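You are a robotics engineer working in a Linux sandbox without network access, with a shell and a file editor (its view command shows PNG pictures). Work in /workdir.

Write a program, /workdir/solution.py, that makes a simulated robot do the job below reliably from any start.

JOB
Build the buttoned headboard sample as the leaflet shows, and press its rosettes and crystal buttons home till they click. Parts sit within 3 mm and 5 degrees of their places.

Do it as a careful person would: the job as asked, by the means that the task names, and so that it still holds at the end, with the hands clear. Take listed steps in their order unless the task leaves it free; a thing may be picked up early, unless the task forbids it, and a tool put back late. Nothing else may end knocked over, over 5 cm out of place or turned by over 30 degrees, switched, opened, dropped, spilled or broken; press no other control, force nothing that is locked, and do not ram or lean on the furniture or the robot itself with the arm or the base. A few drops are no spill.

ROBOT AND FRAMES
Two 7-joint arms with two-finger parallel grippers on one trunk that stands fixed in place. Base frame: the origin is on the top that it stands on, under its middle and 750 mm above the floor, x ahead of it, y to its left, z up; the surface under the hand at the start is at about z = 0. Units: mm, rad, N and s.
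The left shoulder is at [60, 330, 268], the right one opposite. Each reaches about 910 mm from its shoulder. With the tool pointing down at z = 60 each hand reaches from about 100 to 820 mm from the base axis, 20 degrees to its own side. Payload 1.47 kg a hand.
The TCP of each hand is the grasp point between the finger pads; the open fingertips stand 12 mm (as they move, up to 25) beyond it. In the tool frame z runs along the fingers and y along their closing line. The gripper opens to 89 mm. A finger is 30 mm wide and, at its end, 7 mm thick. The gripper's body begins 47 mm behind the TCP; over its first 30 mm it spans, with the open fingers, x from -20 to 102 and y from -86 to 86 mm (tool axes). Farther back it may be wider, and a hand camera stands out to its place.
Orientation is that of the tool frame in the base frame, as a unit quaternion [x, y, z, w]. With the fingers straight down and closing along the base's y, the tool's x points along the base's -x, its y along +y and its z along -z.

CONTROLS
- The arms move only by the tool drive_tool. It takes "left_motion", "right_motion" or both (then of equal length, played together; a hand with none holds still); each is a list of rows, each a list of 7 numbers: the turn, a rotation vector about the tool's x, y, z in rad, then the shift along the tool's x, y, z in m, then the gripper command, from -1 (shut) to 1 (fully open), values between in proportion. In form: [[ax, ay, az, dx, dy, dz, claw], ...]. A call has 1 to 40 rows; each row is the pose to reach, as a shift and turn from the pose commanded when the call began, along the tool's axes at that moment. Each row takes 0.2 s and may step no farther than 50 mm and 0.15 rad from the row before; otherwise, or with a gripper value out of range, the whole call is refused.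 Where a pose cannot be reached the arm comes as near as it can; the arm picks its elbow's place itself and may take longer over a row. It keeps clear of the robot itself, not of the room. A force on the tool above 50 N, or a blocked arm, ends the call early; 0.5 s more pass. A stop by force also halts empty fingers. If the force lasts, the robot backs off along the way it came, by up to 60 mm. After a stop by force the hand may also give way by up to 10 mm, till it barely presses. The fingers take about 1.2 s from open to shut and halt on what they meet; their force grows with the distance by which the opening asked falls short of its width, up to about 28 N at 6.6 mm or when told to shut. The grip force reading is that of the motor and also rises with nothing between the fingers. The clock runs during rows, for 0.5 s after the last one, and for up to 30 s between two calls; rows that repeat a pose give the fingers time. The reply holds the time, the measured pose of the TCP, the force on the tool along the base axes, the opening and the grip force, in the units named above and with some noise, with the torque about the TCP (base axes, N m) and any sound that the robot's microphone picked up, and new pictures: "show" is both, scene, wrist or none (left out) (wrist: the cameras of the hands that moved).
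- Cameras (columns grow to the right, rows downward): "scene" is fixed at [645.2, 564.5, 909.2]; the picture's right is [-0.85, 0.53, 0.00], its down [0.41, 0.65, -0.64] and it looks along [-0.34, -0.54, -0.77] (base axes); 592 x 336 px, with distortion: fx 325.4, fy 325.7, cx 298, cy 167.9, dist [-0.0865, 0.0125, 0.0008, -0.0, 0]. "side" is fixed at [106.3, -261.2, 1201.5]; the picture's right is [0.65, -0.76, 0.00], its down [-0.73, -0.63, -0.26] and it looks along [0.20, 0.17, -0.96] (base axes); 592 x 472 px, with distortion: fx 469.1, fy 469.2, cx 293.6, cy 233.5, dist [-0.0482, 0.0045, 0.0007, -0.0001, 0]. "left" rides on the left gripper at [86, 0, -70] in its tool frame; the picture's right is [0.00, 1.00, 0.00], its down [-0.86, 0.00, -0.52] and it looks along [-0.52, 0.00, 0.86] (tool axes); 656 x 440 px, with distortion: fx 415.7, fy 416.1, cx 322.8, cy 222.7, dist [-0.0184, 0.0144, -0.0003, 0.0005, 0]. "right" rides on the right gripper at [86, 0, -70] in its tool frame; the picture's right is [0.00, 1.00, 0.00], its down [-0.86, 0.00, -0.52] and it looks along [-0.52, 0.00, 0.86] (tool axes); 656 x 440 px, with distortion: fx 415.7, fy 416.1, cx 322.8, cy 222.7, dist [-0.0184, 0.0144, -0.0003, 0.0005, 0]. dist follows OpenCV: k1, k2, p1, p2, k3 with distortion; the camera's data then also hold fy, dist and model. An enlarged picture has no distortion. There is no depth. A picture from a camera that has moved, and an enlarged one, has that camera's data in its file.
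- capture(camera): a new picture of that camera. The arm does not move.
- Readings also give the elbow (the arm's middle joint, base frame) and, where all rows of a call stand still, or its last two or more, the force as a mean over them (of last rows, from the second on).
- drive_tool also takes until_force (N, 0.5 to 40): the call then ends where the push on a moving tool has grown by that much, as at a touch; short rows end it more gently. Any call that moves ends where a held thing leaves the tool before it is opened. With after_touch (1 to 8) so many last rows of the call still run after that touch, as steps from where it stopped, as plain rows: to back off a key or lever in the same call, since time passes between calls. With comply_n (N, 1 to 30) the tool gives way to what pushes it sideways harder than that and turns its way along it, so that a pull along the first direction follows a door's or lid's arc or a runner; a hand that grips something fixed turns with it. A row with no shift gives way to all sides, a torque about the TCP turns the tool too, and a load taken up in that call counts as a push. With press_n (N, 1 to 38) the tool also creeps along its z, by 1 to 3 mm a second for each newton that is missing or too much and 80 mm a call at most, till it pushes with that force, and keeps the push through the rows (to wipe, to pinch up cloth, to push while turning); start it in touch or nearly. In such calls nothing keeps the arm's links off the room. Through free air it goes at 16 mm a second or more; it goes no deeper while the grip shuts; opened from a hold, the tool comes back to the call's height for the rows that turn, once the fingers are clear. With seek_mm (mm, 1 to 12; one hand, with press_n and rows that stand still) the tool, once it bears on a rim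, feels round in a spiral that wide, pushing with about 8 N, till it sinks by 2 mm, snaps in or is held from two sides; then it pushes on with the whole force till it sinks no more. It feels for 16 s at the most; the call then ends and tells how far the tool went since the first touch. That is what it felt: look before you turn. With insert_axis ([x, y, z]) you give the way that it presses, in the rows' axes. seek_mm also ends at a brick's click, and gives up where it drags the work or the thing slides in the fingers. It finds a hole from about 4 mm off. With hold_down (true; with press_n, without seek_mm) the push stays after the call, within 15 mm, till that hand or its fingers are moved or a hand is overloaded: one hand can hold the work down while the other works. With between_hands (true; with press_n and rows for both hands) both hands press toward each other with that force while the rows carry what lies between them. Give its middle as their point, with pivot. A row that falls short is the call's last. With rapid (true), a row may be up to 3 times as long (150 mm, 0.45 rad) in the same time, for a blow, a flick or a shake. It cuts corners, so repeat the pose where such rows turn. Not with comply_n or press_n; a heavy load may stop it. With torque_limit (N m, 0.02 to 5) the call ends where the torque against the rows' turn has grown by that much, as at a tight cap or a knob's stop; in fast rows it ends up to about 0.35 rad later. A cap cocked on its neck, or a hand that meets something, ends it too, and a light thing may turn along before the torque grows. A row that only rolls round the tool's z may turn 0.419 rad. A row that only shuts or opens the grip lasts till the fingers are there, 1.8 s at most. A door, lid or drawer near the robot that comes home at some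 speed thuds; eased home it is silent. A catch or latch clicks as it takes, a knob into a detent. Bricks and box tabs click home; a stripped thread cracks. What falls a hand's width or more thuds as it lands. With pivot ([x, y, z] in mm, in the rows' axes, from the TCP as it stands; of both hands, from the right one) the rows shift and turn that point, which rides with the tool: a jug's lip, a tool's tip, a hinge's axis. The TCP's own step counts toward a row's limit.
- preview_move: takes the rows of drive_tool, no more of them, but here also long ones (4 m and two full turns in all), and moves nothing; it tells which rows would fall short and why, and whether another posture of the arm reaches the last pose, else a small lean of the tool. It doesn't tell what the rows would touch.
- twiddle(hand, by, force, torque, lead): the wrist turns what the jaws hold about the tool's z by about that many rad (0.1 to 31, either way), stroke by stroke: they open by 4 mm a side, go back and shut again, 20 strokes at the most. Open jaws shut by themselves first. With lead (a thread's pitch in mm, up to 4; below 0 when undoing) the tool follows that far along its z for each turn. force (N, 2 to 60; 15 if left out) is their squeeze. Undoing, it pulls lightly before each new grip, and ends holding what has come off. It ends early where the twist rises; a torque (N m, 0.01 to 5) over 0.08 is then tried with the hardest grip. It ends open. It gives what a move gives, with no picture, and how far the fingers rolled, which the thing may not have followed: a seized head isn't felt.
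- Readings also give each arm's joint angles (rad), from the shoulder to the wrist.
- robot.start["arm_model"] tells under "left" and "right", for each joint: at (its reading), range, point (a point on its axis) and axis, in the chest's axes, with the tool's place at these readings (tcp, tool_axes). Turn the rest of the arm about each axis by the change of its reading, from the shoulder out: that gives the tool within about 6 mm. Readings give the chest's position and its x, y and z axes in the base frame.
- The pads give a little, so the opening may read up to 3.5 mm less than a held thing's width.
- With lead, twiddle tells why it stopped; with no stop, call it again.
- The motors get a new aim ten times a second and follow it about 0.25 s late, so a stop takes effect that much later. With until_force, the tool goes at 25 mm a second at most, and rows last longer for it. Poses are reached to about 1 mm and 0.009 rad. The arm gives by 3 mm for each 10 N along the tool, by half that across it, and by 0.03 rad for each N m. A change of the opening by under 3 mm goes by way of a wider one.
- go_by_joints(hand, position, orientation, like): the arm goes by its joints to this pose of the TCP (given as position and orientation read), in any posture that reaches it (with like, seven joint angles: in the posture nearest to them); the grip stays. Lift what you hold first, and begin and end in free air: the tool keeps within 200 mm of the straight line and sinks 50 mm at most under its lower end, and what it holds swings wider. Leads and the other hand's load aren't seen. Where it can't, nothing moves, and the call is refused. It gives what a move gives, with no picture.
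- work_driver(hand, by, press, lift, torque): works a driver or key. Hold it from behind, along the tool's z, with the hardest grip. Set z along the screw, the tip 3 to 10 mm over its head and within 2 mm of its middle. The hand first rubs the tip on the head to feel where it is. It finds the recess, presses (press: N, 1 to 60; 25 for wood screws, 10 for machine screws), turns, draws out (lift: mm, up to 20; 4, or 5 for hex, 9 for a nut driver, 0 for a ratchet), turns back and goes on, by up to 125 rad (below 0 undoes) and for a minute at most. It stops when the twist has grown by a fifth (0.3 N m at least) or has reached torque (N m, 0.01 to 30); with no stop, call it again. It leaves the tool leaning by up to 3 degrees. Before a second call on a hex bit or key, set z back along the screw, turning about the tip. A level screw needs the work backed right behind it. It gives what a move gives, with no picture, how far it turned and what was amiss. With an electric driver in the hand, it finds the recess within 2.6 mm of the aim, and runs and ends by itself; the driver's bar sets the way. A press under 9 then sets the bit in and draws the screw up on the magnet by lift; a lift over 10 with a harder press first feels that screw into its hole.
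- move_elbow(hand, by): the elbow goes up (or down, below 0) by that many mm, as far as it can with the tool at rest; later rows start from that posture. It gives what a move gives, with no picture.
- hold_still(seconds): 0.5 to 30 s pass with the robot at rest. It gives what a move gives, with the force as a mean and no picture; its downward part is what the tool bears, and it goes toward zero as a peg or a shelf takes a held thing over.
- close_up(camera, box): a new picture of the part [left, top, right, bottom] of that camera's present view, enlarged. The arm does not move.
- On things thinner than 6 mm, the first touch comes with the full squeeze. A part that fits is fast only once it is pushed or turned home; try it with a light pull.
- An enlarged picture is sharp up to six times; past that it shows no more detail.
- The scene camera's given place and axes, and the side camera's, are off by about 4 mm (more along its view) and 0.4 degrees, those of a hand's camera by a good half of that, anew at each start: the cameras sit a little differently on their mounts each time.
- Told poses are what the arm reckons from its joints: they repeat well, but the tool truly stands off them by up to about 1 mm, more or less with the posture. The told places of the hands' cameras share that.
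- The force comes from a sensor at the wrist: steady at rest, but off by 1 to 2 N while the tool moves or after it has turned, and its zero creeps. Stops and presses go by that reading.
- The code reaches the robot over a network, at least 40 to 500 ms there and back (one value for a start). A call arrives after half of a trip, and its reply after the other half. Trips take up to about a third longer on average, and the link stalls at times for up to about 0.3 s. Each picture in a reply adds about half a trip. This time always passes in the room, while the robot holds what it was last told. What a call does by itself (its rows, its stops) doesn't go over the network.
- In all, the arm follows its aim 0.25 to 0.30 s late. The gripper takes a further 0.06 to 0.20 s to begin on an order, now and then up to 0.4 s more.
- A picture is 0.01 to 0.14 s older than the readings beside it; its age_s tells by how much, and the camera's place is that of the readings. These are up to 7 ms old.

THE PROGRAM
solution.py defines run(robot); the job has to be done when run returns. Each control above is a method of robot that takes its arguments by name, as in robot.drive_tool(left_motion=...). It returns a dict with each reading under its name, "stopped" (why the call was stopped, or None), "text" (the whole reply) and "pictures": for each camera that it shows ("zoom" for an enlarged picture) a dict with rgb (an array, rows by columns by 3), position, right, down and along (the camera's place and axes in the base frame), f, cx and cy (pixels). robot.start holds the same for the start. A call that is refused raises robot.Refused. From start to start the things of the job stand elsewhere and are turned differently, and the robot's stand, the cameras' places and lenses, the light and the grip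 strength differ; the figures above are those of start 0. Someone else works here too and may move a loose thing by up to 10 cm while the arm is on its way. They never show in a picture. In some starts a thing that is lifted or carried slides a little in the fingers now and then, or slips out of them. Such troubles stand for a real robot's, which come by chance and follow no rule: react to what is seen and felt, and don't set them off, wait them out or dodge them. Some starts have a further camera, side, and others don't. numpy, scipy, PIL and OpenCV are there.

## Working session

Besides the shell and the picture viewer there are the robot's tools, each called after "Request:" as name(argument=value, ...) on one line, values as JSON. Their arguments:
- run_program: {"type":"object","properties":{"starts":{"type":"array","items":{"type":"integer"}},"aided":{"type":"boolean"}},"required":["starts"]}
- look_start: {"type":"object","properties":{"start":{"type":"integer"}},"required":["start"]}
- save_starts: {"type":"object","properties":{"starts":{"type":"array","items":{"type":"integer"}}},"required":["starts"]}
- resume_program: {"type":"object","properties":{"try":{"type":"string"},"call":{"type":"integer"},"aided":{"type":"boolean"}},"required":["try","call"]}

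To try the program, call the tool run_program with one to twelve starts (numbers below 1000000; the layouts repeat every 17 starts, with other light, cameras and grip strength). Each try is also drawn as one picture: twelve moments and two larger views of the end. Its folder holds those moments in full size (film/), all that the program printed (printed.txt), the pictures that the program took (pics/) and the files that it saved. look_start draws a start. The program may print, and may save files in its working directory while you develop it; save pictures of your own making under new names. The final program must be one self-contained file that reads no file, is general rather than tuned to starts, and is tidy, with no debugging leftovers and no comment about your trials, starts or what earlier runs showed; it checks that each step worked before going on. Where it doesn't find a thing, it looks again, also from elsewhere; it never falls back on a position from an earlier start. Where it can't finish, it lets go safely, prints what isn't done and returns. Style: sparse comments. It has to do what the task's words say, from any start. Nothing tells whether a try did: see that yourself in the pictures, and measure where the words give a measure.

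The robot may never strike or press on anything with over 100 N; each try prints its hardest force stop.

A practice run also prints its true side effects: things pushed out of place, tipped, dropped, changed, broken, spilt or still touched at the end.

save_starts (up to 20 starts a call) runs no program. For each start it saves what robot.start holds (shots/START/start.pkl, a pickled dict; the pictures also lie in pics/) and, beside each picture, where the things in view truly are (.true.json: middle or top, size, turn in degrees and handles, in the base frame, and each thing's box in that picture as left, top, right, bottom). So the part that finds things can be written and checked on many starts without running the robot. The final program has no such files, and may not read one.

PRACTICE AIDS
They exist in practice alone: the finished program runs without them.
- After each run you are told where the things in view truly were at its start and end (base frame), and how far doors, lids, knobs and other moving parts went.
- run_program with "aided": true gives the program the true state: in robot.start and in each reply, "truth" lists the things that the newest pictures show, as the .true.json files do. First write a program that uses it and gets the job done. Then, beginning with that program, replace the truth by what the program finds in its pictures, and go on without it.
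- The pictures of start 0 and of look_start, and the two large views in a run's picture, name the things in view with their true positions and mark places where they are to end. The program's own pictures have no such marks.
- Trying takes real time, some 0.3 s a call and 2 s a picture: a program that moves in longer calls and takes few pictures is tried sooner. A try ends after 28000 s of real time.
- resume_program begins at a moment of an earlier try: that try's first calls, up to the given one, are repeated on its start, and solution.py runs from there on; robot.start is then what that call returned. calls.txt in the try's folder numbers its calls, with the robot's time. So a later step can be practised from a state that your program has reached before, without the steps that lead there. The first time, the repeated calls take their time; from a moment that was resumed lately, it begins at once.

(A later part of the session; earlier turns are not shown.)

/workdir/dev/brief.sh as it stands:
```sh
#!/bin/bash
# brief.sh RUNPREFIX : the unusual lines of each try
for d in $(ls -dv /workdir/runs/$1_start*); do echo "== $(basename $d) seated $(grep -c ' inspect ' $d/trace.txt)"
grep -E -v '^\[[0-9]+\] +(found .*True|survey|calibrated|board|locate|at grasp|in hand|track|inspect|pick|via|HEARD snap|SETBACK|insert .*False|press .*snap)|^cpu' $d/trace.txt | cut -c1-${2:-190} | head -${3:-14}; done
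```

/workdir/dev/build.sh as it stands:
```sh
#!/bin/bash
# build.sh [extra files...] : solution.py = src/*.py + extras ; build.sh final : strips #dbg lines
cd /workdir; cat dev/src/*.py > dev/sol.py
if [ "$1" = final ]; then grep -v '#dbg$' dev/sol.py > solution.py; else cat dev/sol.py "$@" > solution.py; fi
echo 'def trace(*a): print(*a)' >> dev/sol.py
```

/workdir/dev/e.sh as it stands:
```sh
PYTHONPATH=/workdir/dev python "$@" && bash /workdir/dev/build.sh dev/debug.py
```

Request:
run_program(starts=[1,2,3,4,5,6,7,8,9,10,11,12], aided=true)

```text
start 1: the program ran to its end; ended at 1825 s after 735 calls; force stops 0; side effects: none; picture: runs/017_start1/film.png
truly, at the start (base frame, mm): plywood backboard middle [465.0, -7.0, 24.0], turned -84.0 degrees; short stile middle [445.0, -195.0, 9.0], turned 0.0 degrees; long rail middle [510.0, -337.0, 9.0], turned 9.0 degrees; short stile middle [393.0, -246.0, 9.0], turned -1.0 degrees; long rail middle [334.0, -417.0, 9.0], turned -1.0 degrees; pink velvet pad middle [350.0, 256.0, 13.0], turned -1.0 degrees; teal velvet pad middle [264.0, 335.0, 13.0], turned 4.0 degrees; teal velvet pad middle [291.0, 509.0, 13.0], turned 62.0 degrees; pink velvet pad middle [562.0, 298.0, 13.0], turned -172.0 degrees; corner rosette middle [420.0, 387.0, 9.0], turned -39.0 degrees; corner rosette middle [85.0, 229.0, 9.0], turned 130.0 degrees; corner rosette middle [473.0, 280.0, 9.0], turned -25.0 degrees; corner rosette middle [612.0, 467.0, 9.0], turned 131.0 degrees; crystal stud button middle [185.0, 133.0, 25.0], turned -115.0 degrees; crystal stud button middle [264.0, 81.0, 25.0], turned -49.0 degrees; crystal stud button middle [145.0, 194.0, 25.0], turned 70.0 degrees
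truly, at the end (base frame, mm): plywood backboard middle [465.0, -7.0, 24.0], turned -84.0 degrees; short stile middle [477.0, -136.0, 27.0], turned 6.0 degrees; long rail middle [564.0, 3.0, 27.0], turned 96.0 degrees; short stile middle [453.0, 122.0, 27.0], turned 6.0 degrees; long rail middle [366.0, -17.0, 27.0], turned 96.0 degrees; pink velvet pad middle [457.0, 77.0, 31.0], turned 96.0 degrees; teal velvet pad middle [467.0, -35.0, 31.0], turned 96.0 degrees; teal velvet pad middle [464.0, 21.0, 31.0], turned 96.0 degrees; pink velvet pad middle [474.0, -91.0, 31.0], turned -84.0 degrees; corner rosette middle [354.0, 112.0, 45.0], turned -16.0 degrees; corner rosette middle [379.0, -145.0, 45.0], turned 45.0 degrees; corner rosette middle [576.0, -126.0, 45.0], turned 130.0 degrees; corner rosette middle [551.0, 131.0, 45.0], turned 160.0 degrees; crystal stud button middle [419.0, 73.0, 31.0], turned 131.0 degrees; crystal stud button middle [500.0, 24.0, 31.0], turned 165.0 degrees; crystal stud button middle [495.0, 81.0, 31.0], turned 16.0 degrees

start 2: the program ran to its end; ended at 2237 s after 946 calls; force stops 1, the hardest at 53 N; side effects: hb button2 is still touched; picture: runs/017_start2/film.png
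truly, at the start (base frame, mm): plywood backboard middle [373.0, 238.0, 24.0], turned -91.0 degrees; short stile middle [345.0, 55.0, 9.0], turned 0.0 degrees; long rail middle [320.0, -71.0, 9.0], turned 0.0 degrees; short stile middle [404.0, -245.0, 9.0], turned -160.0 degrees; long rail middle [295.0, -123.0, 9.0], turned -1.0 degrees; pink velvet pad middle [288.0, 519.0, 13.0], turned -77.0 degrees; teal velvet pad middle [49.0, 457.0, 13.0], turned -72.0 degrees; teal velvet pad middle [461.0, 745.0, 13.0], turned -77.0 degrees; pink velvet pad middle [439.0, 504.0, 13.0], turned -180.0 degrees; corner rosette middle [277.0, 660.0, 9.0], turned -124.0 degrees; corner rosette middle [601.0, 599.0, 9.0], turned -14.0 degrees; corner rosette middle [249.0, 775.0, 9.0], turned 23.0 degrees; corner rosette middle [533.0, 552.0, 9.0], turned -117.0 degrees; crystal stud button middle [49.0, 551.0, 25.0], turned 25.0 degrees; crystal stud button middle [200.0, 430.0, 25.0], turned -52.0 degrees; crystal stud button middle [205.0, 231.0, 23.0], turned -19.0 degrees
truly, at the end (base frame, mm): plywood backboard middle [373.0, 238.0, 24.0], turned -91.0 degrees; short stile middle [376.0, 368.0, 27.0], turned 179.0 degrees; long rail middle [472.0, 235.0, 27.0], turned 89.0 degrees; short stile middle [370.0, 109.0, 27.0], turned 179.0 degrees; long rail middle [273.0, 241.0, 27.0], turned 89.0 degrees; pink velvet pad middle [370.0, 154.0, 31.0], turned 89.0 degrees; teal velvet pad middle [373.0, 210.0, 31.0], turned -91.0 degrees; teal velvet pad middle [372.0, 267.0, 31.0], turned 89.0 degrees; pink velvet pad middle [374.0, 323.0, 31.0], turned 89.0 degrees; corner rosette middle [277.0, 369.0, 45.0], turned -156.0 degrees; corner rosette middle [469.0, 107.0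, 45.0], turned 136.0 degrees; corner rosette middle [271.0, 112.0, 45.0], turned -125.0 degrees; corner rosette middle [475.0, 365.0, 45.0], turned -85.0 degrees; crystal stud button middle [413.0, 322.0, 31.0], turned -36.0 degrees; crystal stud button middle [337.0, 324.0, 31.0], turned -19.0 degrees; crystal stud button middle [11.0, 742.0, 307.0], turned 152.0 degrees

start 3: the program ran to its end; ended at 1238 s after 561 calls; force stops 0; side effects: hb pad1 is still touched; picture: runs/017_start3/film.png
truly, at the start (base frame, mm): plywood backboard middle [390.0, 145.0, 24.0], turned -88.0 degrees; short stile middle [399.0, -83.0, 9.0], turned 0.0 degrees; long rail middle [348.0, -336.0, 9.0], turned 13.0 degrees; short stile middle [404.0, -136.0, 9.0], turned 180.0 degrees; long rail middle [341.0, -215.0, 9.0], turned -176.0 degrees; pink velvet pad middle [320.0, 400.0, 13.0], turned 1.0 degrees; teal velvet pad middle [46.0, 472.0, 13.0], turned -177.0 degrees; teal velvet pad middle [403.0, 422.0, 13.0], turned 5.0 degrees; pink velvet pad middle [571.0, 518.0, 13.0], turned 170.0 degrees; corner rosette middle [223.0, 364.0, 9.0], turned 43.0 degrees; corner rosette middle [482.0, 511.0, 9.0], turned 37.0 degrees; corner rosette middle [483.0, 370.0, 9.0], turned 127.0 degrees; corner rosette middle [244.0, 511.0, 9.0], turned -2.0 degrees; crystal stud button middle [160.0, 393.0, 25.0], turned -52.0 degrees; crystal stud button middle [148.0, 176.0, 25.0], turned 40.0 degrees; crystal stud button middle [230.0, 196.0, 31.0], turned 90.0 degrees
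truly, at the end (base frame, mm): plywood backboard middle [391.0, 145.0, 24.0], turned -88.0 degrees; short stile middle [386.0, 274.0, 27.0], turned 2.0 degrees; long rail middle [291.0, 142.0, 27.0], turned 92.0 degrees; short stile middle [395.0, 15.0, 27.0], turned -178.0 degrees; long rail middle [490.0, 148.0, 27.0], turned -88.0 degrees; pink velvet pad middle [389.0, 230.0, 31.0], turned 91.0 degrees; teal velvet pad middle [23.0, 754.0, 305.0], turned 135.0 degrees; teal velvet pad middle [389.0, 173.0, 31.0], turned 91.0 degrees; pink velvet pad middle [393.0, 60.0, 31.0], turned 92.0 degrees; corner rosette middle [296.0, 13.0, 45.0], turned 35.0 degrees; corner rosette middle [485.0, 277.0, 45.0], turned 69.0 degrees; corner rosette middle [494.0, 19.0, 45.0], turned -81.0 degrees; corner rosette middle [288.0, 271.0, 45.0], turned -30.0 degrees; crystal stud button middle [160.0, 393.0, 25.0], turned -52.0 degrees; crystal stud button middle [148.0, 176.0, 25.0], turned 40.0 degrees; crystal stud button middle [230.0, 196.0, 31.0], turned 90.0 degrees

start 4: the simulator could not run this start; take another

start 5: the program ran to its end; ended at 1742 s after 738 calls; force stops 0; side effects: none; picture: runs/017_start5/film.png
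truly, at the start (base frame, mm): plywood backboard middle [454.0, 3.0, 24.0], turned -92.0 degrees; short stile middle [445.0, -195.0, 9.0], turned 0.0 degrees; long rail middle [260.0, -481.0, 9.0], turned -9.0 degrees; short stile middle [553.0, -311.0, 9.0], turned -169.0 degrees; long rail middle [386.0, -393.0, 9.0], turned 1.0 degrees; pink velvet pad middle [367.0, 275.0, 13.0], turned 0.0 degrees; teal velvet pad middle [458.0, 511.0, 13.0], turned 126.0 degrees; teal velvet pad middle [446.0, 316.0, 13.0], turned -179.0 degrees; pink velvet pad middle [660.0, 307.0, 13.0], turned -87.0 degrees; corner rosette middle [111.0, 187.0, 9.0], turned 154.0 degrees; corner rosette middle [549.0, 400.0, 9.0], turned -61.0 degrees; corner rosette middle [196.0, 369.0, 9.0], turned 163.0 degrees; corner rosette middle [221.0, 301.0, 9.0], turned -92.0 degrees; crystal stud button middle [217.0, -87.0, 25.0], turned 150.0 degrees; crystal stud button middle [326.0, -295.0, 25.0], turned 92.0 degrees; crystal stud button middle [189.0, -21.0, 25.0], turned -35.0 degrees
truly, at the end (base frame, mm): plywood backboard middle [454.0, 3.0, 24.0], turned -92.0 degrees; short stile middle [451.0, -126.0, 27.0], turned -2.0 degrees; long rail middle [355.0, 6.0, 27.0], turned 88.0 degrees; short stile middle [458.0, 133.0, 27.0], turned 178.0 degrees; long rail middle [554.0, 1.0, 27.0], turned 88.0 degrees; pink velvet pad middle [458.0, 88.0, 31.0], turned 88.0 degrees; teal velvet pad middle [455.0, 32.0, 31.0], turned 88.0 degrees; teal velvet pad middle [453.0, -25.0, 31.0], turned -92.0 degrees; pink velvet pad middle [453.0, -81.0, 31.0], turned -91.0 degrees; corner rosette middle [352.0, -123.0, 45.0], turned -178.0 degrees; corner rosette middle [557.0, 129.0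, 45.0], turned -33.0 degrees; corner rosette middle [359.0, 135.0, 45.0], turned -138.0 degrees; corner rosette middle [549.0, -129.0, 45.0], turned 146.0 degrees; crystal stud button middle [493.0, 30.0, 31.0], turned 0.0 degrees; crystal stud button middle [492.0, -26.0, 31.0], turned -151.0 degrees; crystal stud button middle [417.0, 32.0, 31.0], turned -97.0 degrees

start 6: the simulator could not run this start; take another

start 7: the simulator could not run this start; take another

start 8: the program did not end by itself; ended at 152 s after 72 calls; force stops 0; side effects: none; picture: runs/017_start8/film.png
truly, at the start (base frame, mm): plywood backboard middle [442.0, -106.0, 24.0], turned -91.0 degrees; short stile middle [471.0, -297.0, 9.0], turned -5.0 degrees; long rail middle [612.0, -432.0, 9.0], turned -9.0 degrees; short stile middle [445.0, -358.0, 9.0], turned 0.0 degrees; long rail middle [407.0, -567.0, 9.0], turned 171.0 degrees; pink velvet pad middle [354.0, 145.0, 13.0], turned -2.0 degrees; teal velvet pad middle [280.0, 175.0, 13.0], turned 0.0 degrees; teal velvet pad middle [475.0, 177.0, 13.0], turned 3.0 degrees; pink velvet pad middle [731.0, 286.0, 13.0], turned 158.0 degrees; corner rosette middle [91.0, 161.0, 9.0], turned 94.0 degrees; corner rosette middle [370.0, 374.0, 9.0], turned -106.0 degrees; corner rosette middle [182.0, 194.0, 9.0], turned 110.0 degrees; corner rosette middle [197.0, 369.0, 9.0], turned 58.0 degrees; crystal stud button middle [163.0, -33.0, 25.0], turned -145.0 degrees; crystal stud button middle [577.0, 127.0, 25.0], turned -129.0 degrees; crystal stud button middle [172.0, -109.0, 25.0], turned 52.0 degrees
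truly, at the end (base frame, mm): plywood backboard middle [442.0, -106.0, 24.0], turned -91.0 degrees; short stile middle [471.0, -297.0, 9.0], turned -5.0 degrees; long rail middle [612.0, -432.0, 9.0], turned -9.0 degrees; short stile middle [445.0, -358.0, 9.0], turned 0.0 degrees; long rail middle [407.0, -567.0, 9.0], turned 171.0 degrees; pink velvet pad middle [354.0, 145.0, 13.0], turned -2.0 degrees; teal velvet pad middle [280.0, 175.0, 13.0], turned 0.0 degrees; teal velvet pad middle [475.0, 177.0, 13.0], turned 3.0 degrees; pink velvet pad middle [731.0, 286.0, 13.0], turned 158.0 degrees; corner rosette middle [91.0, 161.0, 9.0], turned 94.0 degrees; corner rosette middle [370.0, 374.0, 9.0], turned -106.0 degrees; corner rosette middle [182.0, 194.0, 9.0], turned 110.0 degrees; corner rosette middle [197.0, 369.0, 9.0], turned 58.0 degrees; crystal stud button middle [163.0, -33.0, 25.0], turned -145.0 degrees; crystal stud button middle [577.0, 127.0, 25.0], turned -129.0 degrees; crystal stud button middle [172.0, -109.0, 25.0], turned 52.0 degrees

start 9: the simulator could not run this start; take another

start 10: the simulator could not run this start; take another

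start 11: the simulator could not run this start; take another

start 12: the program ran to its end; ended at 2116 s after 912 calls; force stops 0; side effects: none; picture: runs/017_start12/film.png
truly, at the start (base frame, mm): plywood backboard middle [465.0, -6.0, 24.0], turned -85.0 degrees; short stile middle [435.0, -194.0, 9.0], turned 1.0 degrees; long rail middle [415.0, -324.0, 9.0], turned -2.0 degrees; short stile middle [312.0, -262.0, 9.0], turned 2.0 degrees; long rail middle [414.0, -442.0, 9.0], turned -170.0 degrees; pink velvet pad middle [365.0, 257.0, 13.0], turned 5.0 degrees; teal velvet pad middle [280.0, 275.0, 13.0], turned 0.0 degrees; teal velvet pad middle [457.0, 248.0, 13.0], turned -3.0 degrees; pink velvet pad middle [541.0, 275.0, 13.0], turned 0.0 degrees; corner rosette middle [739.0, 268.0, 9.0], turned 83.0 degrees; corner rosette middle [660.0, 402.0, 9.0], turned -103.0 degrees; corner rosette middle [178.0, 361.0, 9.0], turned 86.0 degrees; corner rosette middle [560.0, 459.0, 9.0], turned 54.0 degrees; crystal stud button middle [131.0, 206.0, 25.0], turned 159.0 degrees; crystal stud button middle [313.0, 100.0, 15.0], turned 8.0 degrees; crystal stud button middle [217.0, 42.0, 25.0], turned 20.0 degrees
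truly, at the end (base frame, mm): plywood backboard middle [465.0, -6.0, 24.0], turned -85.0 degrees; short stile middle [476.0, -135.0, 27.0], turned 5.0 degrees; long rail middle [366.0, -16.0, 27.0], turned 95.0 degrees; short stile middle [453.0, 122.0, 27.0], turned 5.0 degrees; long rail middle [564.0, 3.0, 27.0], turned -85.0 degrees; pink velvet pad middle [457.0, 78.0, 31.0], turned 95.0 degrees; teal velvet pad middle [468.0, -33.0, 31.0], turned 95.0 degrees; teal velvet pad middle [462.0, 22.0, 31.0], turned -85.0 degrees; pink velvet pad middle [472.0, -91.0, 31.0], turned 96.0 degrees; corner rosette middle [575.0, -125.0, 45.0], turned -159.0 degrees; corner rosette middle [552.0, 132.0, 45.0], turned -66.0 degrees; corner rosette middle [354.0, 113.0, 45.0], turned -59.0 degrees; corner rosette middle [378.0, -143.0, 45.0], turned -90.0 degrees; crystal stud button middle [495.0, 82.0, 31.0], turned 104.0 degrees; crystal stud button middle [313.0, 100.0, 15.0], turned 8.0 degrees; crystal stud button middle [424.0, 19.0, 31.0], turned -36.0 degrees
```

```bash
cd /workdir; free -m; ls -d runs/017*; bash dev/brief.sh 017 170 30 | grep -v '      step'; cat runs/017_start8/printed.txt | tail; ls -la runs/017_start4 runs/017_start8 2>/dev/null
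```

```text
               total        used        free      shared  buff/cache   available
Mem:            3984         266        3810          13          62        3718
Swap:              0           0           0
runs/017_start1
runs/017_start10
runs/017_start11
runs/017_start12
runs/017_start2
runs/017_start3
runs/017_start4
runs/017_start5
runs/017_start6
runs/017_start7
runs/017_start8
runs/017_start9
== 017_start1 seated 20
[204] HEARD thud
[204] STOPPED go_by_joints stopped (left hand): the held thing left the tool; the commanded pose is now the measured one
rosette: the rosette slipped out
[404] insert teal pad off [ 0.5 -0.1] height 17.8 release 15.8 True
button: the button isn't where it was
button: the button isn't where it was
== 017_start2 seated 18
[258] STOPPED go_by_joints stopped (left hand): the force on the tool passed its limit at 53 N (the readings are from after the stop); the commanded pose is now the measu
[369] HEARD thud
[369] STOPPED go_by_joints stopped (left hand): the held thing left the tool; the commanded pose is now the measured one
teal pad: the teal pad slipped out
[406] preview left hand would fall short: row 3, 4, 5 (row 3: the arm would meet the robot's body; short by 25.0 mm and 0.0 rad; no clear posture reaches the last pose fr
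teal pad: the arm can't get down to the teal pad
[410] preview left hand would fall short: row 3, 4, 5, 6 (row 3: the arm would meet the robot's body; short by 22.0 mm and 0.0 rad; no clear posture reaches the last pose
teal pad: the arm can't get down to the teal pad
[410] refused [ 77.8 476.7 165.3] [-0.6 -0.6 -0.5  2.7  2.8 -1.   2.6] [106.7 476.5 160. ] [-0.9 -0.8 -0.   2.9 -0.3  1.5 -0.5]
button: the button isn't where it was
button: the button isn't where it was
button: the button isn't where it was
button: the button isn't where it was
== 017_start3 seated 11
rosette: the rosette isn't where it was
[426] insert teal pad off [0.4 1.1] height 22.3 release 16.6 True
[438] insert teal pad off [0.6 1.2] height 21.5 release 16.6 True
== 017_start4 seated 0
== 017_start5 seated 20
button: the button isn't where it was
button: the button isn't where it was
== 017_start6 seated 0
== 017_start7 seated 0
== 017_start8 seated 0
== 017_start9 seated 0
== 017_start10 seated 0
== 017_start11 seated 0
== 017_start12 seated 19
[74]   found rosette [ 362.2 -644.8    9. ] 0.29 0.0 False
[74]   found button [314.8  90.   14.2] 0.28 0.0 False
[168] insert rail off [ 0.8 -0.9] height 4.5 release -1.0 True
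[182] insert rail off [0.5 1.7] height 4.4 release -1.0 True
[194] insert rail off [ 0.6 -0.5] height 5.8 release -1.0 True
runs/017_start4:
total 92
drwxr-xr-x  4 agent agent  4096 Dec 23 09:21 .
drwxr-xr-x 46 agent agent  4096 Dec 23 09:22 ..
drwxr-xr-x  2 agent agent  4096 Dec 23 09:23 .link
drwxr-xr-x  2 agent agent  4096 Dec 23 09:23 pics
-rw-r--r--  1 agent agent     0 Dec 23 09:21 printed.txt
-rw-r--r--  1 agent agent 70170 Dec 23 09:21 solution.py
-rw-r--r--  1 agent agent   286 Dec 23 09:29 trace.txt

runs/017_start8:
total 1556
drwxr-xr-x  4 agent agent    4096 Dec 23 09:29 .
drwxr-xr-x 46 agent agent    4096 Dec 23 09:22 ..
-rw-r--r--  1 agent agent    1507 Jan  1  1970 calls.txt
drwxr-xr-x  2 agent agent    4096 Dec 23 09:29 film
-rw-r--r--  1 agent agent 1493495 Jan  1  1970 film.png
drwxr-xr-x  2 agent agent    4096 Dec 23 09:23 pics
-rw-r--r--  1 agent agent       0 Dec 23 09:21 printed.txt
-rw-r--r--  1 agent agent   70170 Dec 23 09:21 solution.py
-rw-r--r--  1 agent agent     295 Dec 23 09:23 trace.txt
```

```bash
cd /workdir; for d in $(ls -dv runs/017*); do echo $d $(stat -c %y $d/solution.py | cut -c12-19) $(stat -c %y $d/trace.txt | cut -c12-19) $(wc -l < $d/trace.txt) $(grep cpu $d/trace.txt) $(ls $d/pics | wc -l) $(stat -c %y $d/pics | cut -c12-19); done; dmesg 2>/dev/null | tail -5; cat /sys/fs/cgroup/memory.max /sys/fs/cgroup/memory.events 2>/dev/null; df -h /workdir | tail -1; du -sh runs; ps aux | grep -c solution
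```

```text
runs/017_start1 09:22:02 09:55:32 259 cpu 127 280 09:55:18
runs/017_start2 09:22:23 10:04:33 387 cpu 198 292 09:57:28
runs/017_start3 09:22:19 09:49:55 216 cpu 95 188 09:46:12
runs/017_start4 09:21:40 09:29:37 5 74 09:23:35
runs/017_start5 09:22:20 09:55:57 276 cpu 130 264 09:55:43
runs/017_start6 09:21:58 09:34:19 5 74 09:29:40
runs/017_start7 09:21:43 09:23:37 5 70 09:29:33
runs/017_start8 09:21:42 09:23:34 5 74 09:23:30
runs/017_start9 09:21:42 09:23:37 5 78 09:23:32
runs/017_start10 09:22:00 09:34:17 5 76 09:29:52
runs/017_start11 09:22:01 09:33:44 5 72 09:29:35
runs/017_start12 09:22:23 10:00:20 320 cpu 178 378 09:59:58
/dev/vda        252G  2.5G   79G   4% /
1.1G	runs
1
```

```bash
cd /workdir; grep -B12 -A12 'thud' runs/017_start1/trace.txt | cut -c1-170; echo ======; grep -B6 -A4 'at 53' runs/017_start2/trace.txt | cut -c1-170;  grep -B6 -A8 'thud' runs/017_start2/trace.txt | cut -c1-170; tail -22 runs/017_start2/trace.txt | cut -c1-170; echo =====; tail -8 runs/017_start3/trace.txt | cut -c1-170
```

```text
[169] locate rail [ 509.5 -336.4    9. ] moved [-0.8  0.3  0. ] share 0.68 alike 0.98 n 151
[171] locate rail [ 509.5 -336.6    9. ] moved [ 0.  -0.2  0. ] share 0.84 alike 1.00 n 153
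[172] at grasp [ 0.1 -0.2 -0.2]
[178] in hand rail [0.  0.  1.1] turn [ 0.1 13.8  2.4] share 0.94 n 68
[178] track [-0.6 -0.1 -0.6] [-1.8 -1.4  1.6] share 0.82 n 131
[185] insert rail off [0.4 0.1] height 0.5 release -1.0 False
[189] track [-0.   0.1 -0.4] [ 3.3 -1.7 -0.4] share 0.82 n 190
[189] inspect rail [ 0.8 -0.3 -0.6] [-0.8  0.8 -3.3] share 0.87 n 148 []
[190] pick left rosette [420.4 388.1   9. ] cost 0.4 tilt 0.00 44 [-0.1 -0.3 -0.   2.5 -0.   0.9  1.4]
[194] locate rosette [420.9 387.6   9. ] moved [ 0.5 -0.5  0. ] share 0.82 alike 1.00 n 227
[197] locate rosette [421.1 387.2   9. ] moved [ 0.2 -0.4  0. ] share 0.82 alike 1.00 n 275
[200] at grasp [ 0.1 -0.4 -0. ]
[204] HEARD thud
[204] STOPPED go_by_joints stopped (left hand): the held thing left the tool; the commanded pose is now the measured one
rosette: the rosette slipped out
[204] SETBACK
[215] survey 5
[215] pick left rosette [477.8 360.9   9. ] cost 0.1 tilt 0.00 44 [ 0.2 -0.1 -0.3  2.3 -0.   0.9  1.5]
[218] locate rosette [478.1 360.6   9. ] moved [ 0.3 -0.3  0. ] share 0.85 alike 1.00 n 227
[221] locate rosette [478.1 359.9   9. ] moved [ 0.  -0.6  0. ] share 0.86 alike 1.00 n 276
[222] at grasp [ 0.3 -0.  -0.1]
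[228] in hand rosette [-0.  -0.1 -0. ] turn [-0.  -5.2 -0. ] share 0.80 n 221
[228] track [1.4 0.5 0. ] [ 0.2 -0.6  4. ] share 0.91 n 394
[235] insert rosette off [-0.6 -0.4] height 2.8 release 2.5 False
[239] track [ 0.1 -0.   0. ] [ 0.5 -0.4 -0.4] share 0.91 n 415
======
[245] press height 0.4 True ['snap']
[247] pick left rosette [599.9 599.6   9. ] cost 0.1 tilt 0.00 44 [-0.4  0.5 -0.   1.5  0.   1.1  1.1]
[250] locate rosette [600.2 599.4   9. ] moved [ 0.2 -0.1  0. ] share 0.80 alike 1.00 n 230
[253] locate rosette [600.4 599.4   9. ] moved [ 0.3 -0.   0. ] share 0.82 alike 1.00 n 283
[254] at grasp [ 0.  -0.3  1.6]
[257] via [689.2 321.1 240. ]
[258] STOPPED go_by_joints stopped (left hand): the force on the tool passed its limit at 53 N (the readings are from after the stop); the commanded pose is now the measu
[258] via [504.3 449.1 300. ]
[262] in hand rosette [-0.   0.2  0.4] turn [ 0. -3. -0.] share 0.78 n 218
[262] track [-0.3  0.4  0.4] [ 2.6 -4.  -0.3] share 0.86 n 341
[268] insert rosette off [0.3 0.4] height 2.7 release 2.5 False
[357] track [-0.1  0.   0.4] [-5.9  4.3  0.9] share 0.81 n 430
[357] inspect pink pad [-1.4  0.7 -0.4] [-4.1  2.1 -0.1] share 0.87 n 117 []
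[358] pick left teal pad [459.9 746.   12.5] cost 0.0 tilt 0.00 72 [-0.8  0.4  0.   1.7 -0.   1.   2.6]
[361] locate teal pad [459.9 746.   12.5] moved [0.  0.1 0. ] share 0.88 alike 1.00 n 177
[364] locate teal pad [459.7 746.   12.5] moved [-0.2 -0.   0. ] share 0.90 alike 1.00 n 188
[365] at grasp [-0.3 -0.2 -0.6]
[369] HEARD thud
[369] STOPPED go_by_joints stopped (left hand): the held thing left the tool; the commanded pose is now the measured one
teal pad: the teal pad slipped out
[369] SETBACK
[378] survey 4
[378] pick left teal pad [510.3 610.8  12.5] cost 0.0 tilt 0.00 72 [-0.5  0.3 -0.1  1.9  0.   1.   2. ]
[381] locate teal pad [510.3 610.4  12.5] moved [-0.  -0.4  0. ] share 0.89 alike 1.00 n 176
[384] locate teal pad [510.4 610.6  12.5] moved [0.1 0.2 0. ] share 0.91 alike 1.00 n 188
[385] at grasp [ 0.4 -0.4  0.2]
[910]       step 5.7 [423.9 271. ] [-1.  -0.2  4.3]
[911]       step 5.7 [423.7 270.7] [-1.9  0.4  6.9]
[911] insert button off [17.1  6.7] height 14.9 release 9.2 True
[918]       step 4.9 [422.4 268.9] [-1.   0.3  2.9]
[919]       step 4.9 [422.4 268.9] [-0.3  0.3  4.2]
[920]       step 4.9 [422.4 268.8] [-0.4  0.2  4.2]
[921]       step 4.8 [422.5 268.7] [-1.3  0.7  6.7]
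[921] insert button off [15.9  4.7] height 14.0 release 9.2 True
[929]       step 5.4 [423.4 272.8] [-1.3  0.5  3. ]
[930]       step 5.3 [423.2 272.8] [-0.7  0.5  4.2]
[931]       step 5.1 [422.9 272.7] [-0.8  0.5  4.2]
[932]       step 5.0 [422.6 273.2] [-0.6 -1.1  5.6]
[932] insert button off [16.   9.2] height 14.2 release 9.2 True
[940]       step 6.2 [424.7 269.8] [-1.1  0.   2.8]
[941]       step 6.0 [424.3 269.7] [-0.8  0.   4.3]
[942]       step 5.6 [423.9 269.4] [-0.6  0.   4.4]
[943]       step 5.4 [423.5 269.3] [-1.5  0.4  6.7]
[943] insert button off [16.9  5.3] height 14.6 release 9.2 True
button: the button won't go in
[943] SETBACK
not done: button
cpu 198
=====
[557]       step 5.2 [401.9 115.1] [0.6 0.1 1.8]
[558]       step 5.0 [401.8 115.3] [-1.4  1.   5.2]
[559]       step 4.6 [401.7 115.3] [-0.9  2.   5.9]
[559] insert teal pad off [-0.1 -1. ] height 21.2 release 16.6 True
teal pad: the teal pad won't go in
[559] SETBACK
not done: teal pad
cpu 95
```

```bash
cd /workdir; grep -n -E 'board|refused|via' runs/017_start2/trace.txt | grep -v track | cut -c1-200 | head -20; sed -n '256,260p' runs/017_start2/calls.txt; grep -B3 -A3 "isn't where" runs/017_start{1,2,5}/trace.txt | grep -E 'pick|locate' | cut -c6-170; grep -A14 '^\[4[01][0-9]\] pick' runs/017_start3/trace.txt | cut -c1-150 | head -40; grep -E 'inspect .*(pad|stile|rail)' runs/017_start3/trace.txt | cut -c1-140
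```

```text
3:[22] via [ 624.3 -230.2  320. ]
6:[69] board [372.5 238.8  -0. ] -0.021590024277801146 leaflet [530.9 288.1  -0. ] holder [179.1 230.6  12.8]
55:[185] via [ 620.3 -272.1  320. ]
81:[257] via [689.2 321.1 240. ]
83:[258] via [504.3 449.1 300. ]
144:[406] via [319.8 480.  300. ]
150:[410] refused [ 77.8 476.7 165.3] [-0.6 -0.6 -0.5  2.7  2.8 -1.   2.6] [106.7 476.5 160. ] [-0.9 -0.8 -0.   2.9 -0.3  1.5 -0.5]
151:[410] via [279.5 676.7 320. ]
209:[565] via [179.1 114.3 300. ]
256 735.9 s drive_tool
257 740.9 s drive_tool
258 743.1 s go_by_joints
259 745.2 s go_by_joints
260 748.3 s go_by_joints
017_start1/trace.txt-[607] pick left button [225.8 -11.9  40.2] cost 0.0 tilt 0.00 46 [ 1.  -0.2  0.1  2.5  0.   0.9 -2. ]
017_start1/trace.txt-[610] locate button [226.8 -11.9  40.2] moved [ 1. -0.  0.] share 0.44 alike 0.96 n 192
017_start1/trace.txt-[613] locate button [226.8 -11.9  40.2] moved [0. 0. 0.] share 0.00 alike 0.99 n 0
017_start1/trace.txt-[625] pick right button [226.8 -11.9  40.2] cost 0.0 tilt 0.00 46 [ 1.1 -0.3 -0.   2.5 -0.   0.9 -2. ]
017_start1/trace.txt-[628] locate button [225.3 -12.6  40.2] moved [-1.4 -0.7  0. ] share 0.42 alike 0.94 n 194
017_start1/trace.txt-[631] locate button [225.3 -12.6  40.2] moved [0. 0. 0.] share 0.00 alike 0.95 n 0
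017_start1/trace.txt-[643] pick right button [226.2 -12.2  40.2] cost 1.2 tilt 0.00 46 [ 1.1 -0.3 -0.   2.5 -0.   0.9 -2.6]
017_start2/trace.txt-[435] pick right button [334.7 -18.9  40.2] cost 0.4 tilt 0.00 46 [ 0.7 -0.1  0.1  2.4  0.   0.9 -2.3]
017_start2/trace.txt-[439] locate button [333.7 -18.3  40.2] moved [-1.1  0.6  0. ] share 0.34 alike 0.98 n 194
017_start2/trace.txt-[453] pick left button [334.3 -18.1  40.2] cost 0.9 tilt 0.00 46 [ 1.   0.  -0.1  2.2  0.   0.9 -2.3]
017_start2/trace.txt-[457] locate button [333.4 -17.9  40.2] moved [-1.   0.1  0. ] share 0.43 alike 0.99 n 198
017_start2/trace.txt-[460] locate button [333.2 -18.   40.2] moved [-0.2 -0.   0. ] share 0.36 alike 0.95 n 252
017_start2/trace.txt-[473] pick right button [334.  -18.2  40.2] cost 1.3 tilt 0.00 46 [ 0.7 -0.1  0.1  2.4  0.   0.9  2.7]
017_start2/trace.txt-[503] pick right button [254.2  -5.9  40.2] cost 0.0 tilt 0.00 46 [ 1.1 -0.2 -0.1  2.5 -0.   0.9 -2.1]
017_start2/trace.txt-[506] locate button [254.5  -5.4  40.2] moved [0.3 0.4 0. ] share 0.39 alike 0.99 n 194
017_start2/trace.txt-[517] pick left button [255.1  -5.5  40.2] cost 0.3 tilt 0.00 46 [ 1.1 -0.2 -0.   2.4 -0.   0.9 -2.1]
017_start2/trace.txt-[521] locate button [253.9  -4.8  40.2] moved [-1.1  0.7  0. ] share 0.48 alike 0.99 n 198
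017_start2/trace.txt-[524] locate button [253.9  -4.8  40.2] moved [0. 0. 0.] share 0.00 alike 0.93 n 0
017_start2/trace.txt-[535] pick right button [255.1  -5.9  40.2] cost 1.2 tilt 0.00 46 [ 0.9 -0.2  0.2  2.5  0.   0.9 -2.7]
017_start5/trace.txt-[507] pick right button [188.  -19.6  40.2] cost 0.0 tilt 0.00 46 [ 1.2 -0.4 -0.1  2.6 -0.   0.9 -1.9]
017_start5/trace.txt-[510] locate button [188.  -19.6  40.2] moved [0. 0. 0.] share 0.00 alike 0.97 n 0
017_start5/trace.txt-[524] pick left button [187.4 -19.4  40.2] cost 0.6 tilt 0.00 46 [ 1.9 -0.3 -0.7  2.5 -0.2  0.9 -1.7]
017_start5/trace.txt-[528] locate button [187.4 -19.4  40.2] moved [0. 0. 0.] share 0.00 alike 1.00 n 0
017_start5/trace.txt-[538] pick right button [188.6 -19.6  40.2] cost 1.2 tilt 0.00 46 [ 1.3 -0.4 -0.1  2.6 -0.   0.9 -2.5]
[404] pick left teal pad [ 44.5 471.5  12.5] cost 3.8 tilt 0.30 72 [-1.7 -0.8  0.   2.9  0.   1.4 -0.1]
[407] locate teal pad [ 46.7 471.9  12.5] moved [2.2 0.4 0. ] share 0.91 alike 1.00 n 133
[410] locate teal pad [ 46.6 472.2  12.5] moved [-0.1  0.3  0. ] share 0.92 alike 1.00 n 130
[411] at grasp [ 0.2 -0.6 -0.6]
[417] in hand teal pad [-4.6  0.1 -1.6] turn [-11.1 -36.9  -0.5] share 0.42 n 194
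[417] track [ 0.8 -1.6  0.9] [ 4.3  4.4 -6.2] share 0.59 n 578
[422]       step 7.1 [401.8 116.2] [0.9 1.3 2.6]
[423]       step 6.5 [401.9 116.6] [-1.  -0.2  2.5]
[424]       step 6.3 [402.1 116.8] [-0.8  0.1  2.9]
[425]       step 6.1 [402.  116.9] [0.4 1.  4.2]
[426]       step 5.7 [402.2 117.4] [-0.9  0.   6.2]
[426] insert teal pad off [0.4 1.1] height 22.3 release 16.6 True
[434]       step 6.2 [403.1 116.4] [-1.   0.6  3. ]
[435]       step 5.4 [402.1 117.2] [0.2 0.4 2.2]
[436]       step 5.2 [402.2 117.3] [-0.4  0.7  3. ]
[98] inspect stile [ 0.9 -0.5 -0.3] [ 0.7  7.2 -0.8] share 0.89 n 152 []
[126] inspect stile [ 0.2  0.4 -0.5] [-3.9  4.4 -1.8] share 0.92 n 150 []
[157] inspect rail [-0.4 -0.2 -0.8] [-1.5  0.4  0.3] share 0.90 n 161 []
[183] inspect rail [ 0.1 -0.4 -0.9] [-0.3 -5.  -0.2] share 0.89 n 158 []
[348] inspect pink pad [ 1.1 -0.5 -0.4] [-3.3  2.1  1.8] share 0.89 n 119 []
[378] inspect pink pad [ 0.7  1.4 -0.6] [  1.5   3.6 -20.6] share 0.92 n 151 []
[403] inspect teal pad [ 1.6 -0.9 -0.3] [ 6.6 -0.8 -1.4] share 0.97 n 119 []
```

View /workdir/runs/017_start2/film.png

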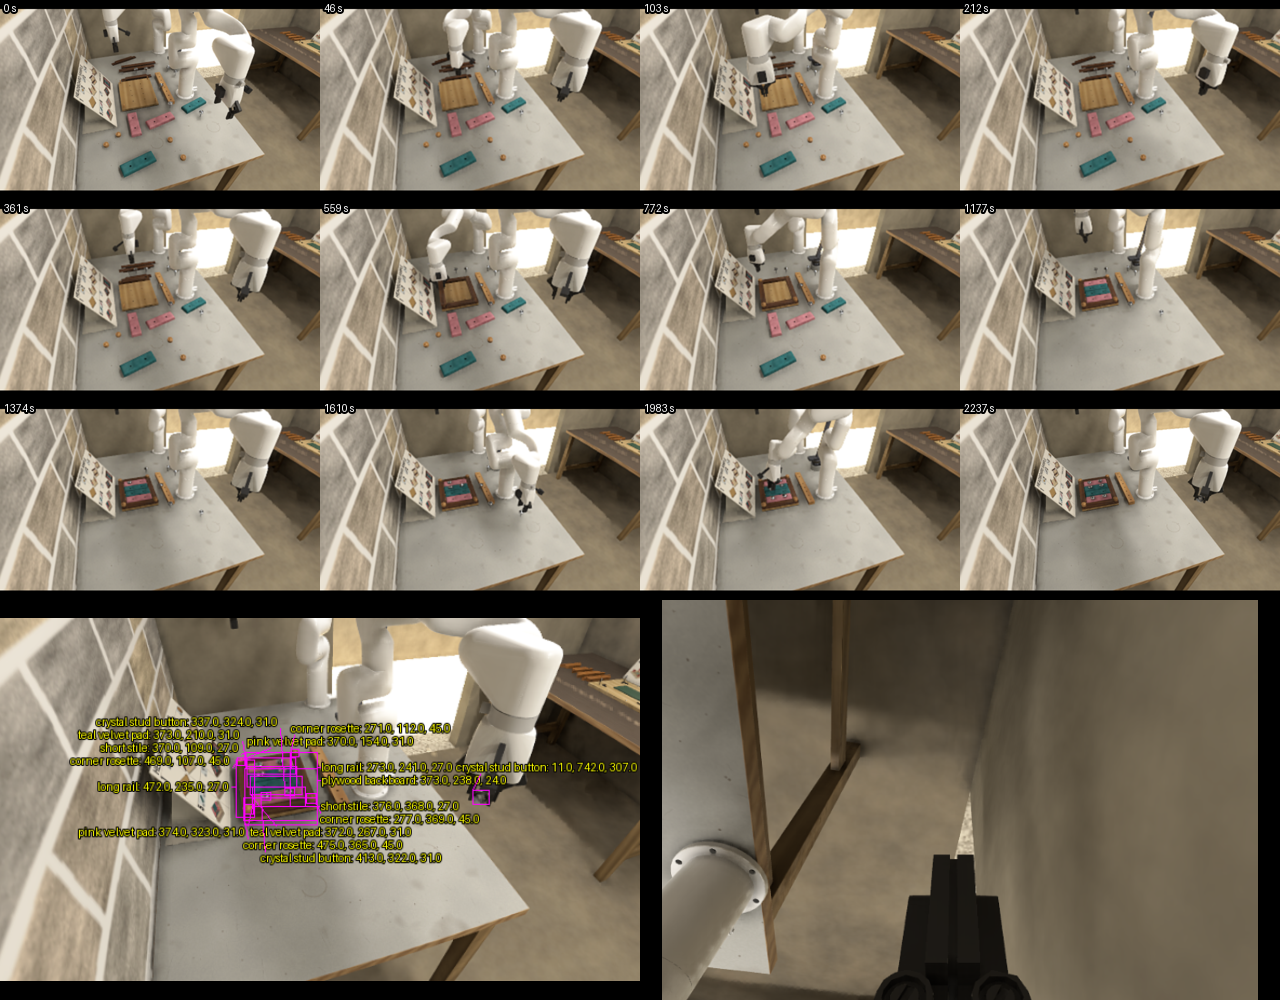

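```bash
cd /workdir/dev; grep -E 'button' ../runs/017_start2/trace.txt | grep -E 'pick|locate|in hand' | tail -22 | cut -c1-140; python lg.py 017_start2 439 457 460 506 521 524 $(grep -E 'locate button|in hand button' ../runs/017_start2/trace.txt | tail -3 | sed 's/^\[\([0-9]*\)\].*/\1/')
```

```text
[541] locate button [254.6  -6.   40.2] moved [-0.2 -0.3  0. ] share 0.62 alike 0.95 n 250
[548] in hand button [-0.  -0.1  0.1] turn [-28.5 -10.8  -0.1] share 0.65 n 194
[565] pick right button [ 46.8 103.7  40.2] cost 0.7 tilt 0.00 46 [ 2.2 -0.  -0.6  2.3 -0.   0.9 -1.8]
[569] locate button [ 46.4 103.7  40.2] moved [-0.5 -0.   0. ] share 0.60 alike 0.85 n 194
[572] locate button [ 46.1 103.7  40.2] moved [-0.2  0.   0. ] share 0.49 alike 0.92 n 248
[580] in hand button [ 0.  -0.1  0.1] turn [ 7.5 -8.1 -0. ] share 0.67 n 194
[601] pick left button [ 48.  552.   40.2] cost 1.2 tilt 0.00 46 [-1.6 -0.9 -0.   2.9 -0.   1.1  1.5]
[605] locate button [ 48.  551.6  40.2] moved [-0.1 -0.4  0. ] share 0.62 alike 0.99 n 197
[608] locate button [ 47.9 551.7  40.2] moved [-0.1  0.1  0. ] share 0.58 alike 0.92 n 253
[617] in hand button [0.  0.2 3.8] turn [-2.6 12.8  0. ] share 0.66 n 203
[638] pick left button [83.4 20.9 40.2] cost 1.8 tilt 0.15 46 [ 1.4 -0.4 -0.   2.7  0.2  1.   1.3]
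[641] locate button [82.4 21.7 40.2] moved [-1.   0.8  0. ] share 0.68 alike 1.00 n 159
[644] locate button [82.8 21.4 40.2] moved [ 0.5 -0.3  0. ] share 0.69 alike 0.97 n 163
[651] in hand button [0.  0.2 0.1] turn [-20.9 -16.    3.1] share 0.80 n 225
[664] pick left button [200.  430.7  40.2] cost 1.9 tilt 0.30 46 [-0.6 -0.7 -0.   2.8 -0.   1.3 -0.1]
[667] locate button [199.6 430.7  40.2] moved [-0.4  0.   0. ] share 0.62 alike 1.00 n 216
[670] locate button [200.2 430.7  40.2] moved [ 0.5 -0.   0. ] share 0.63 alike 0.89 n 278
[677] in hand button [0.2 0.1 0.8] turn [ 18.1 -18.   -5.5] share 0.60 n 228
[694] pick left button [203.  234.1  40.2] cost 2.1 tilt 0.30 46 [ 0.5 -0.7 -0.1  2.8  0.1  1.3 -2.7]
[697] locate button [196.5 232.3  40.2] moved [-6.6 -1.9  0. ] share 0.76 alike 1.00 n 191
[700] locate button [196.2 232.3  40.2] moved [-0.3  0.   0. ] share 0.76 alike 0.93 n 234
[707] in hand button [ 0.3  0.4 -0.9] turn [-6.6 22.2 -2. ] share 0.48 n 167
```

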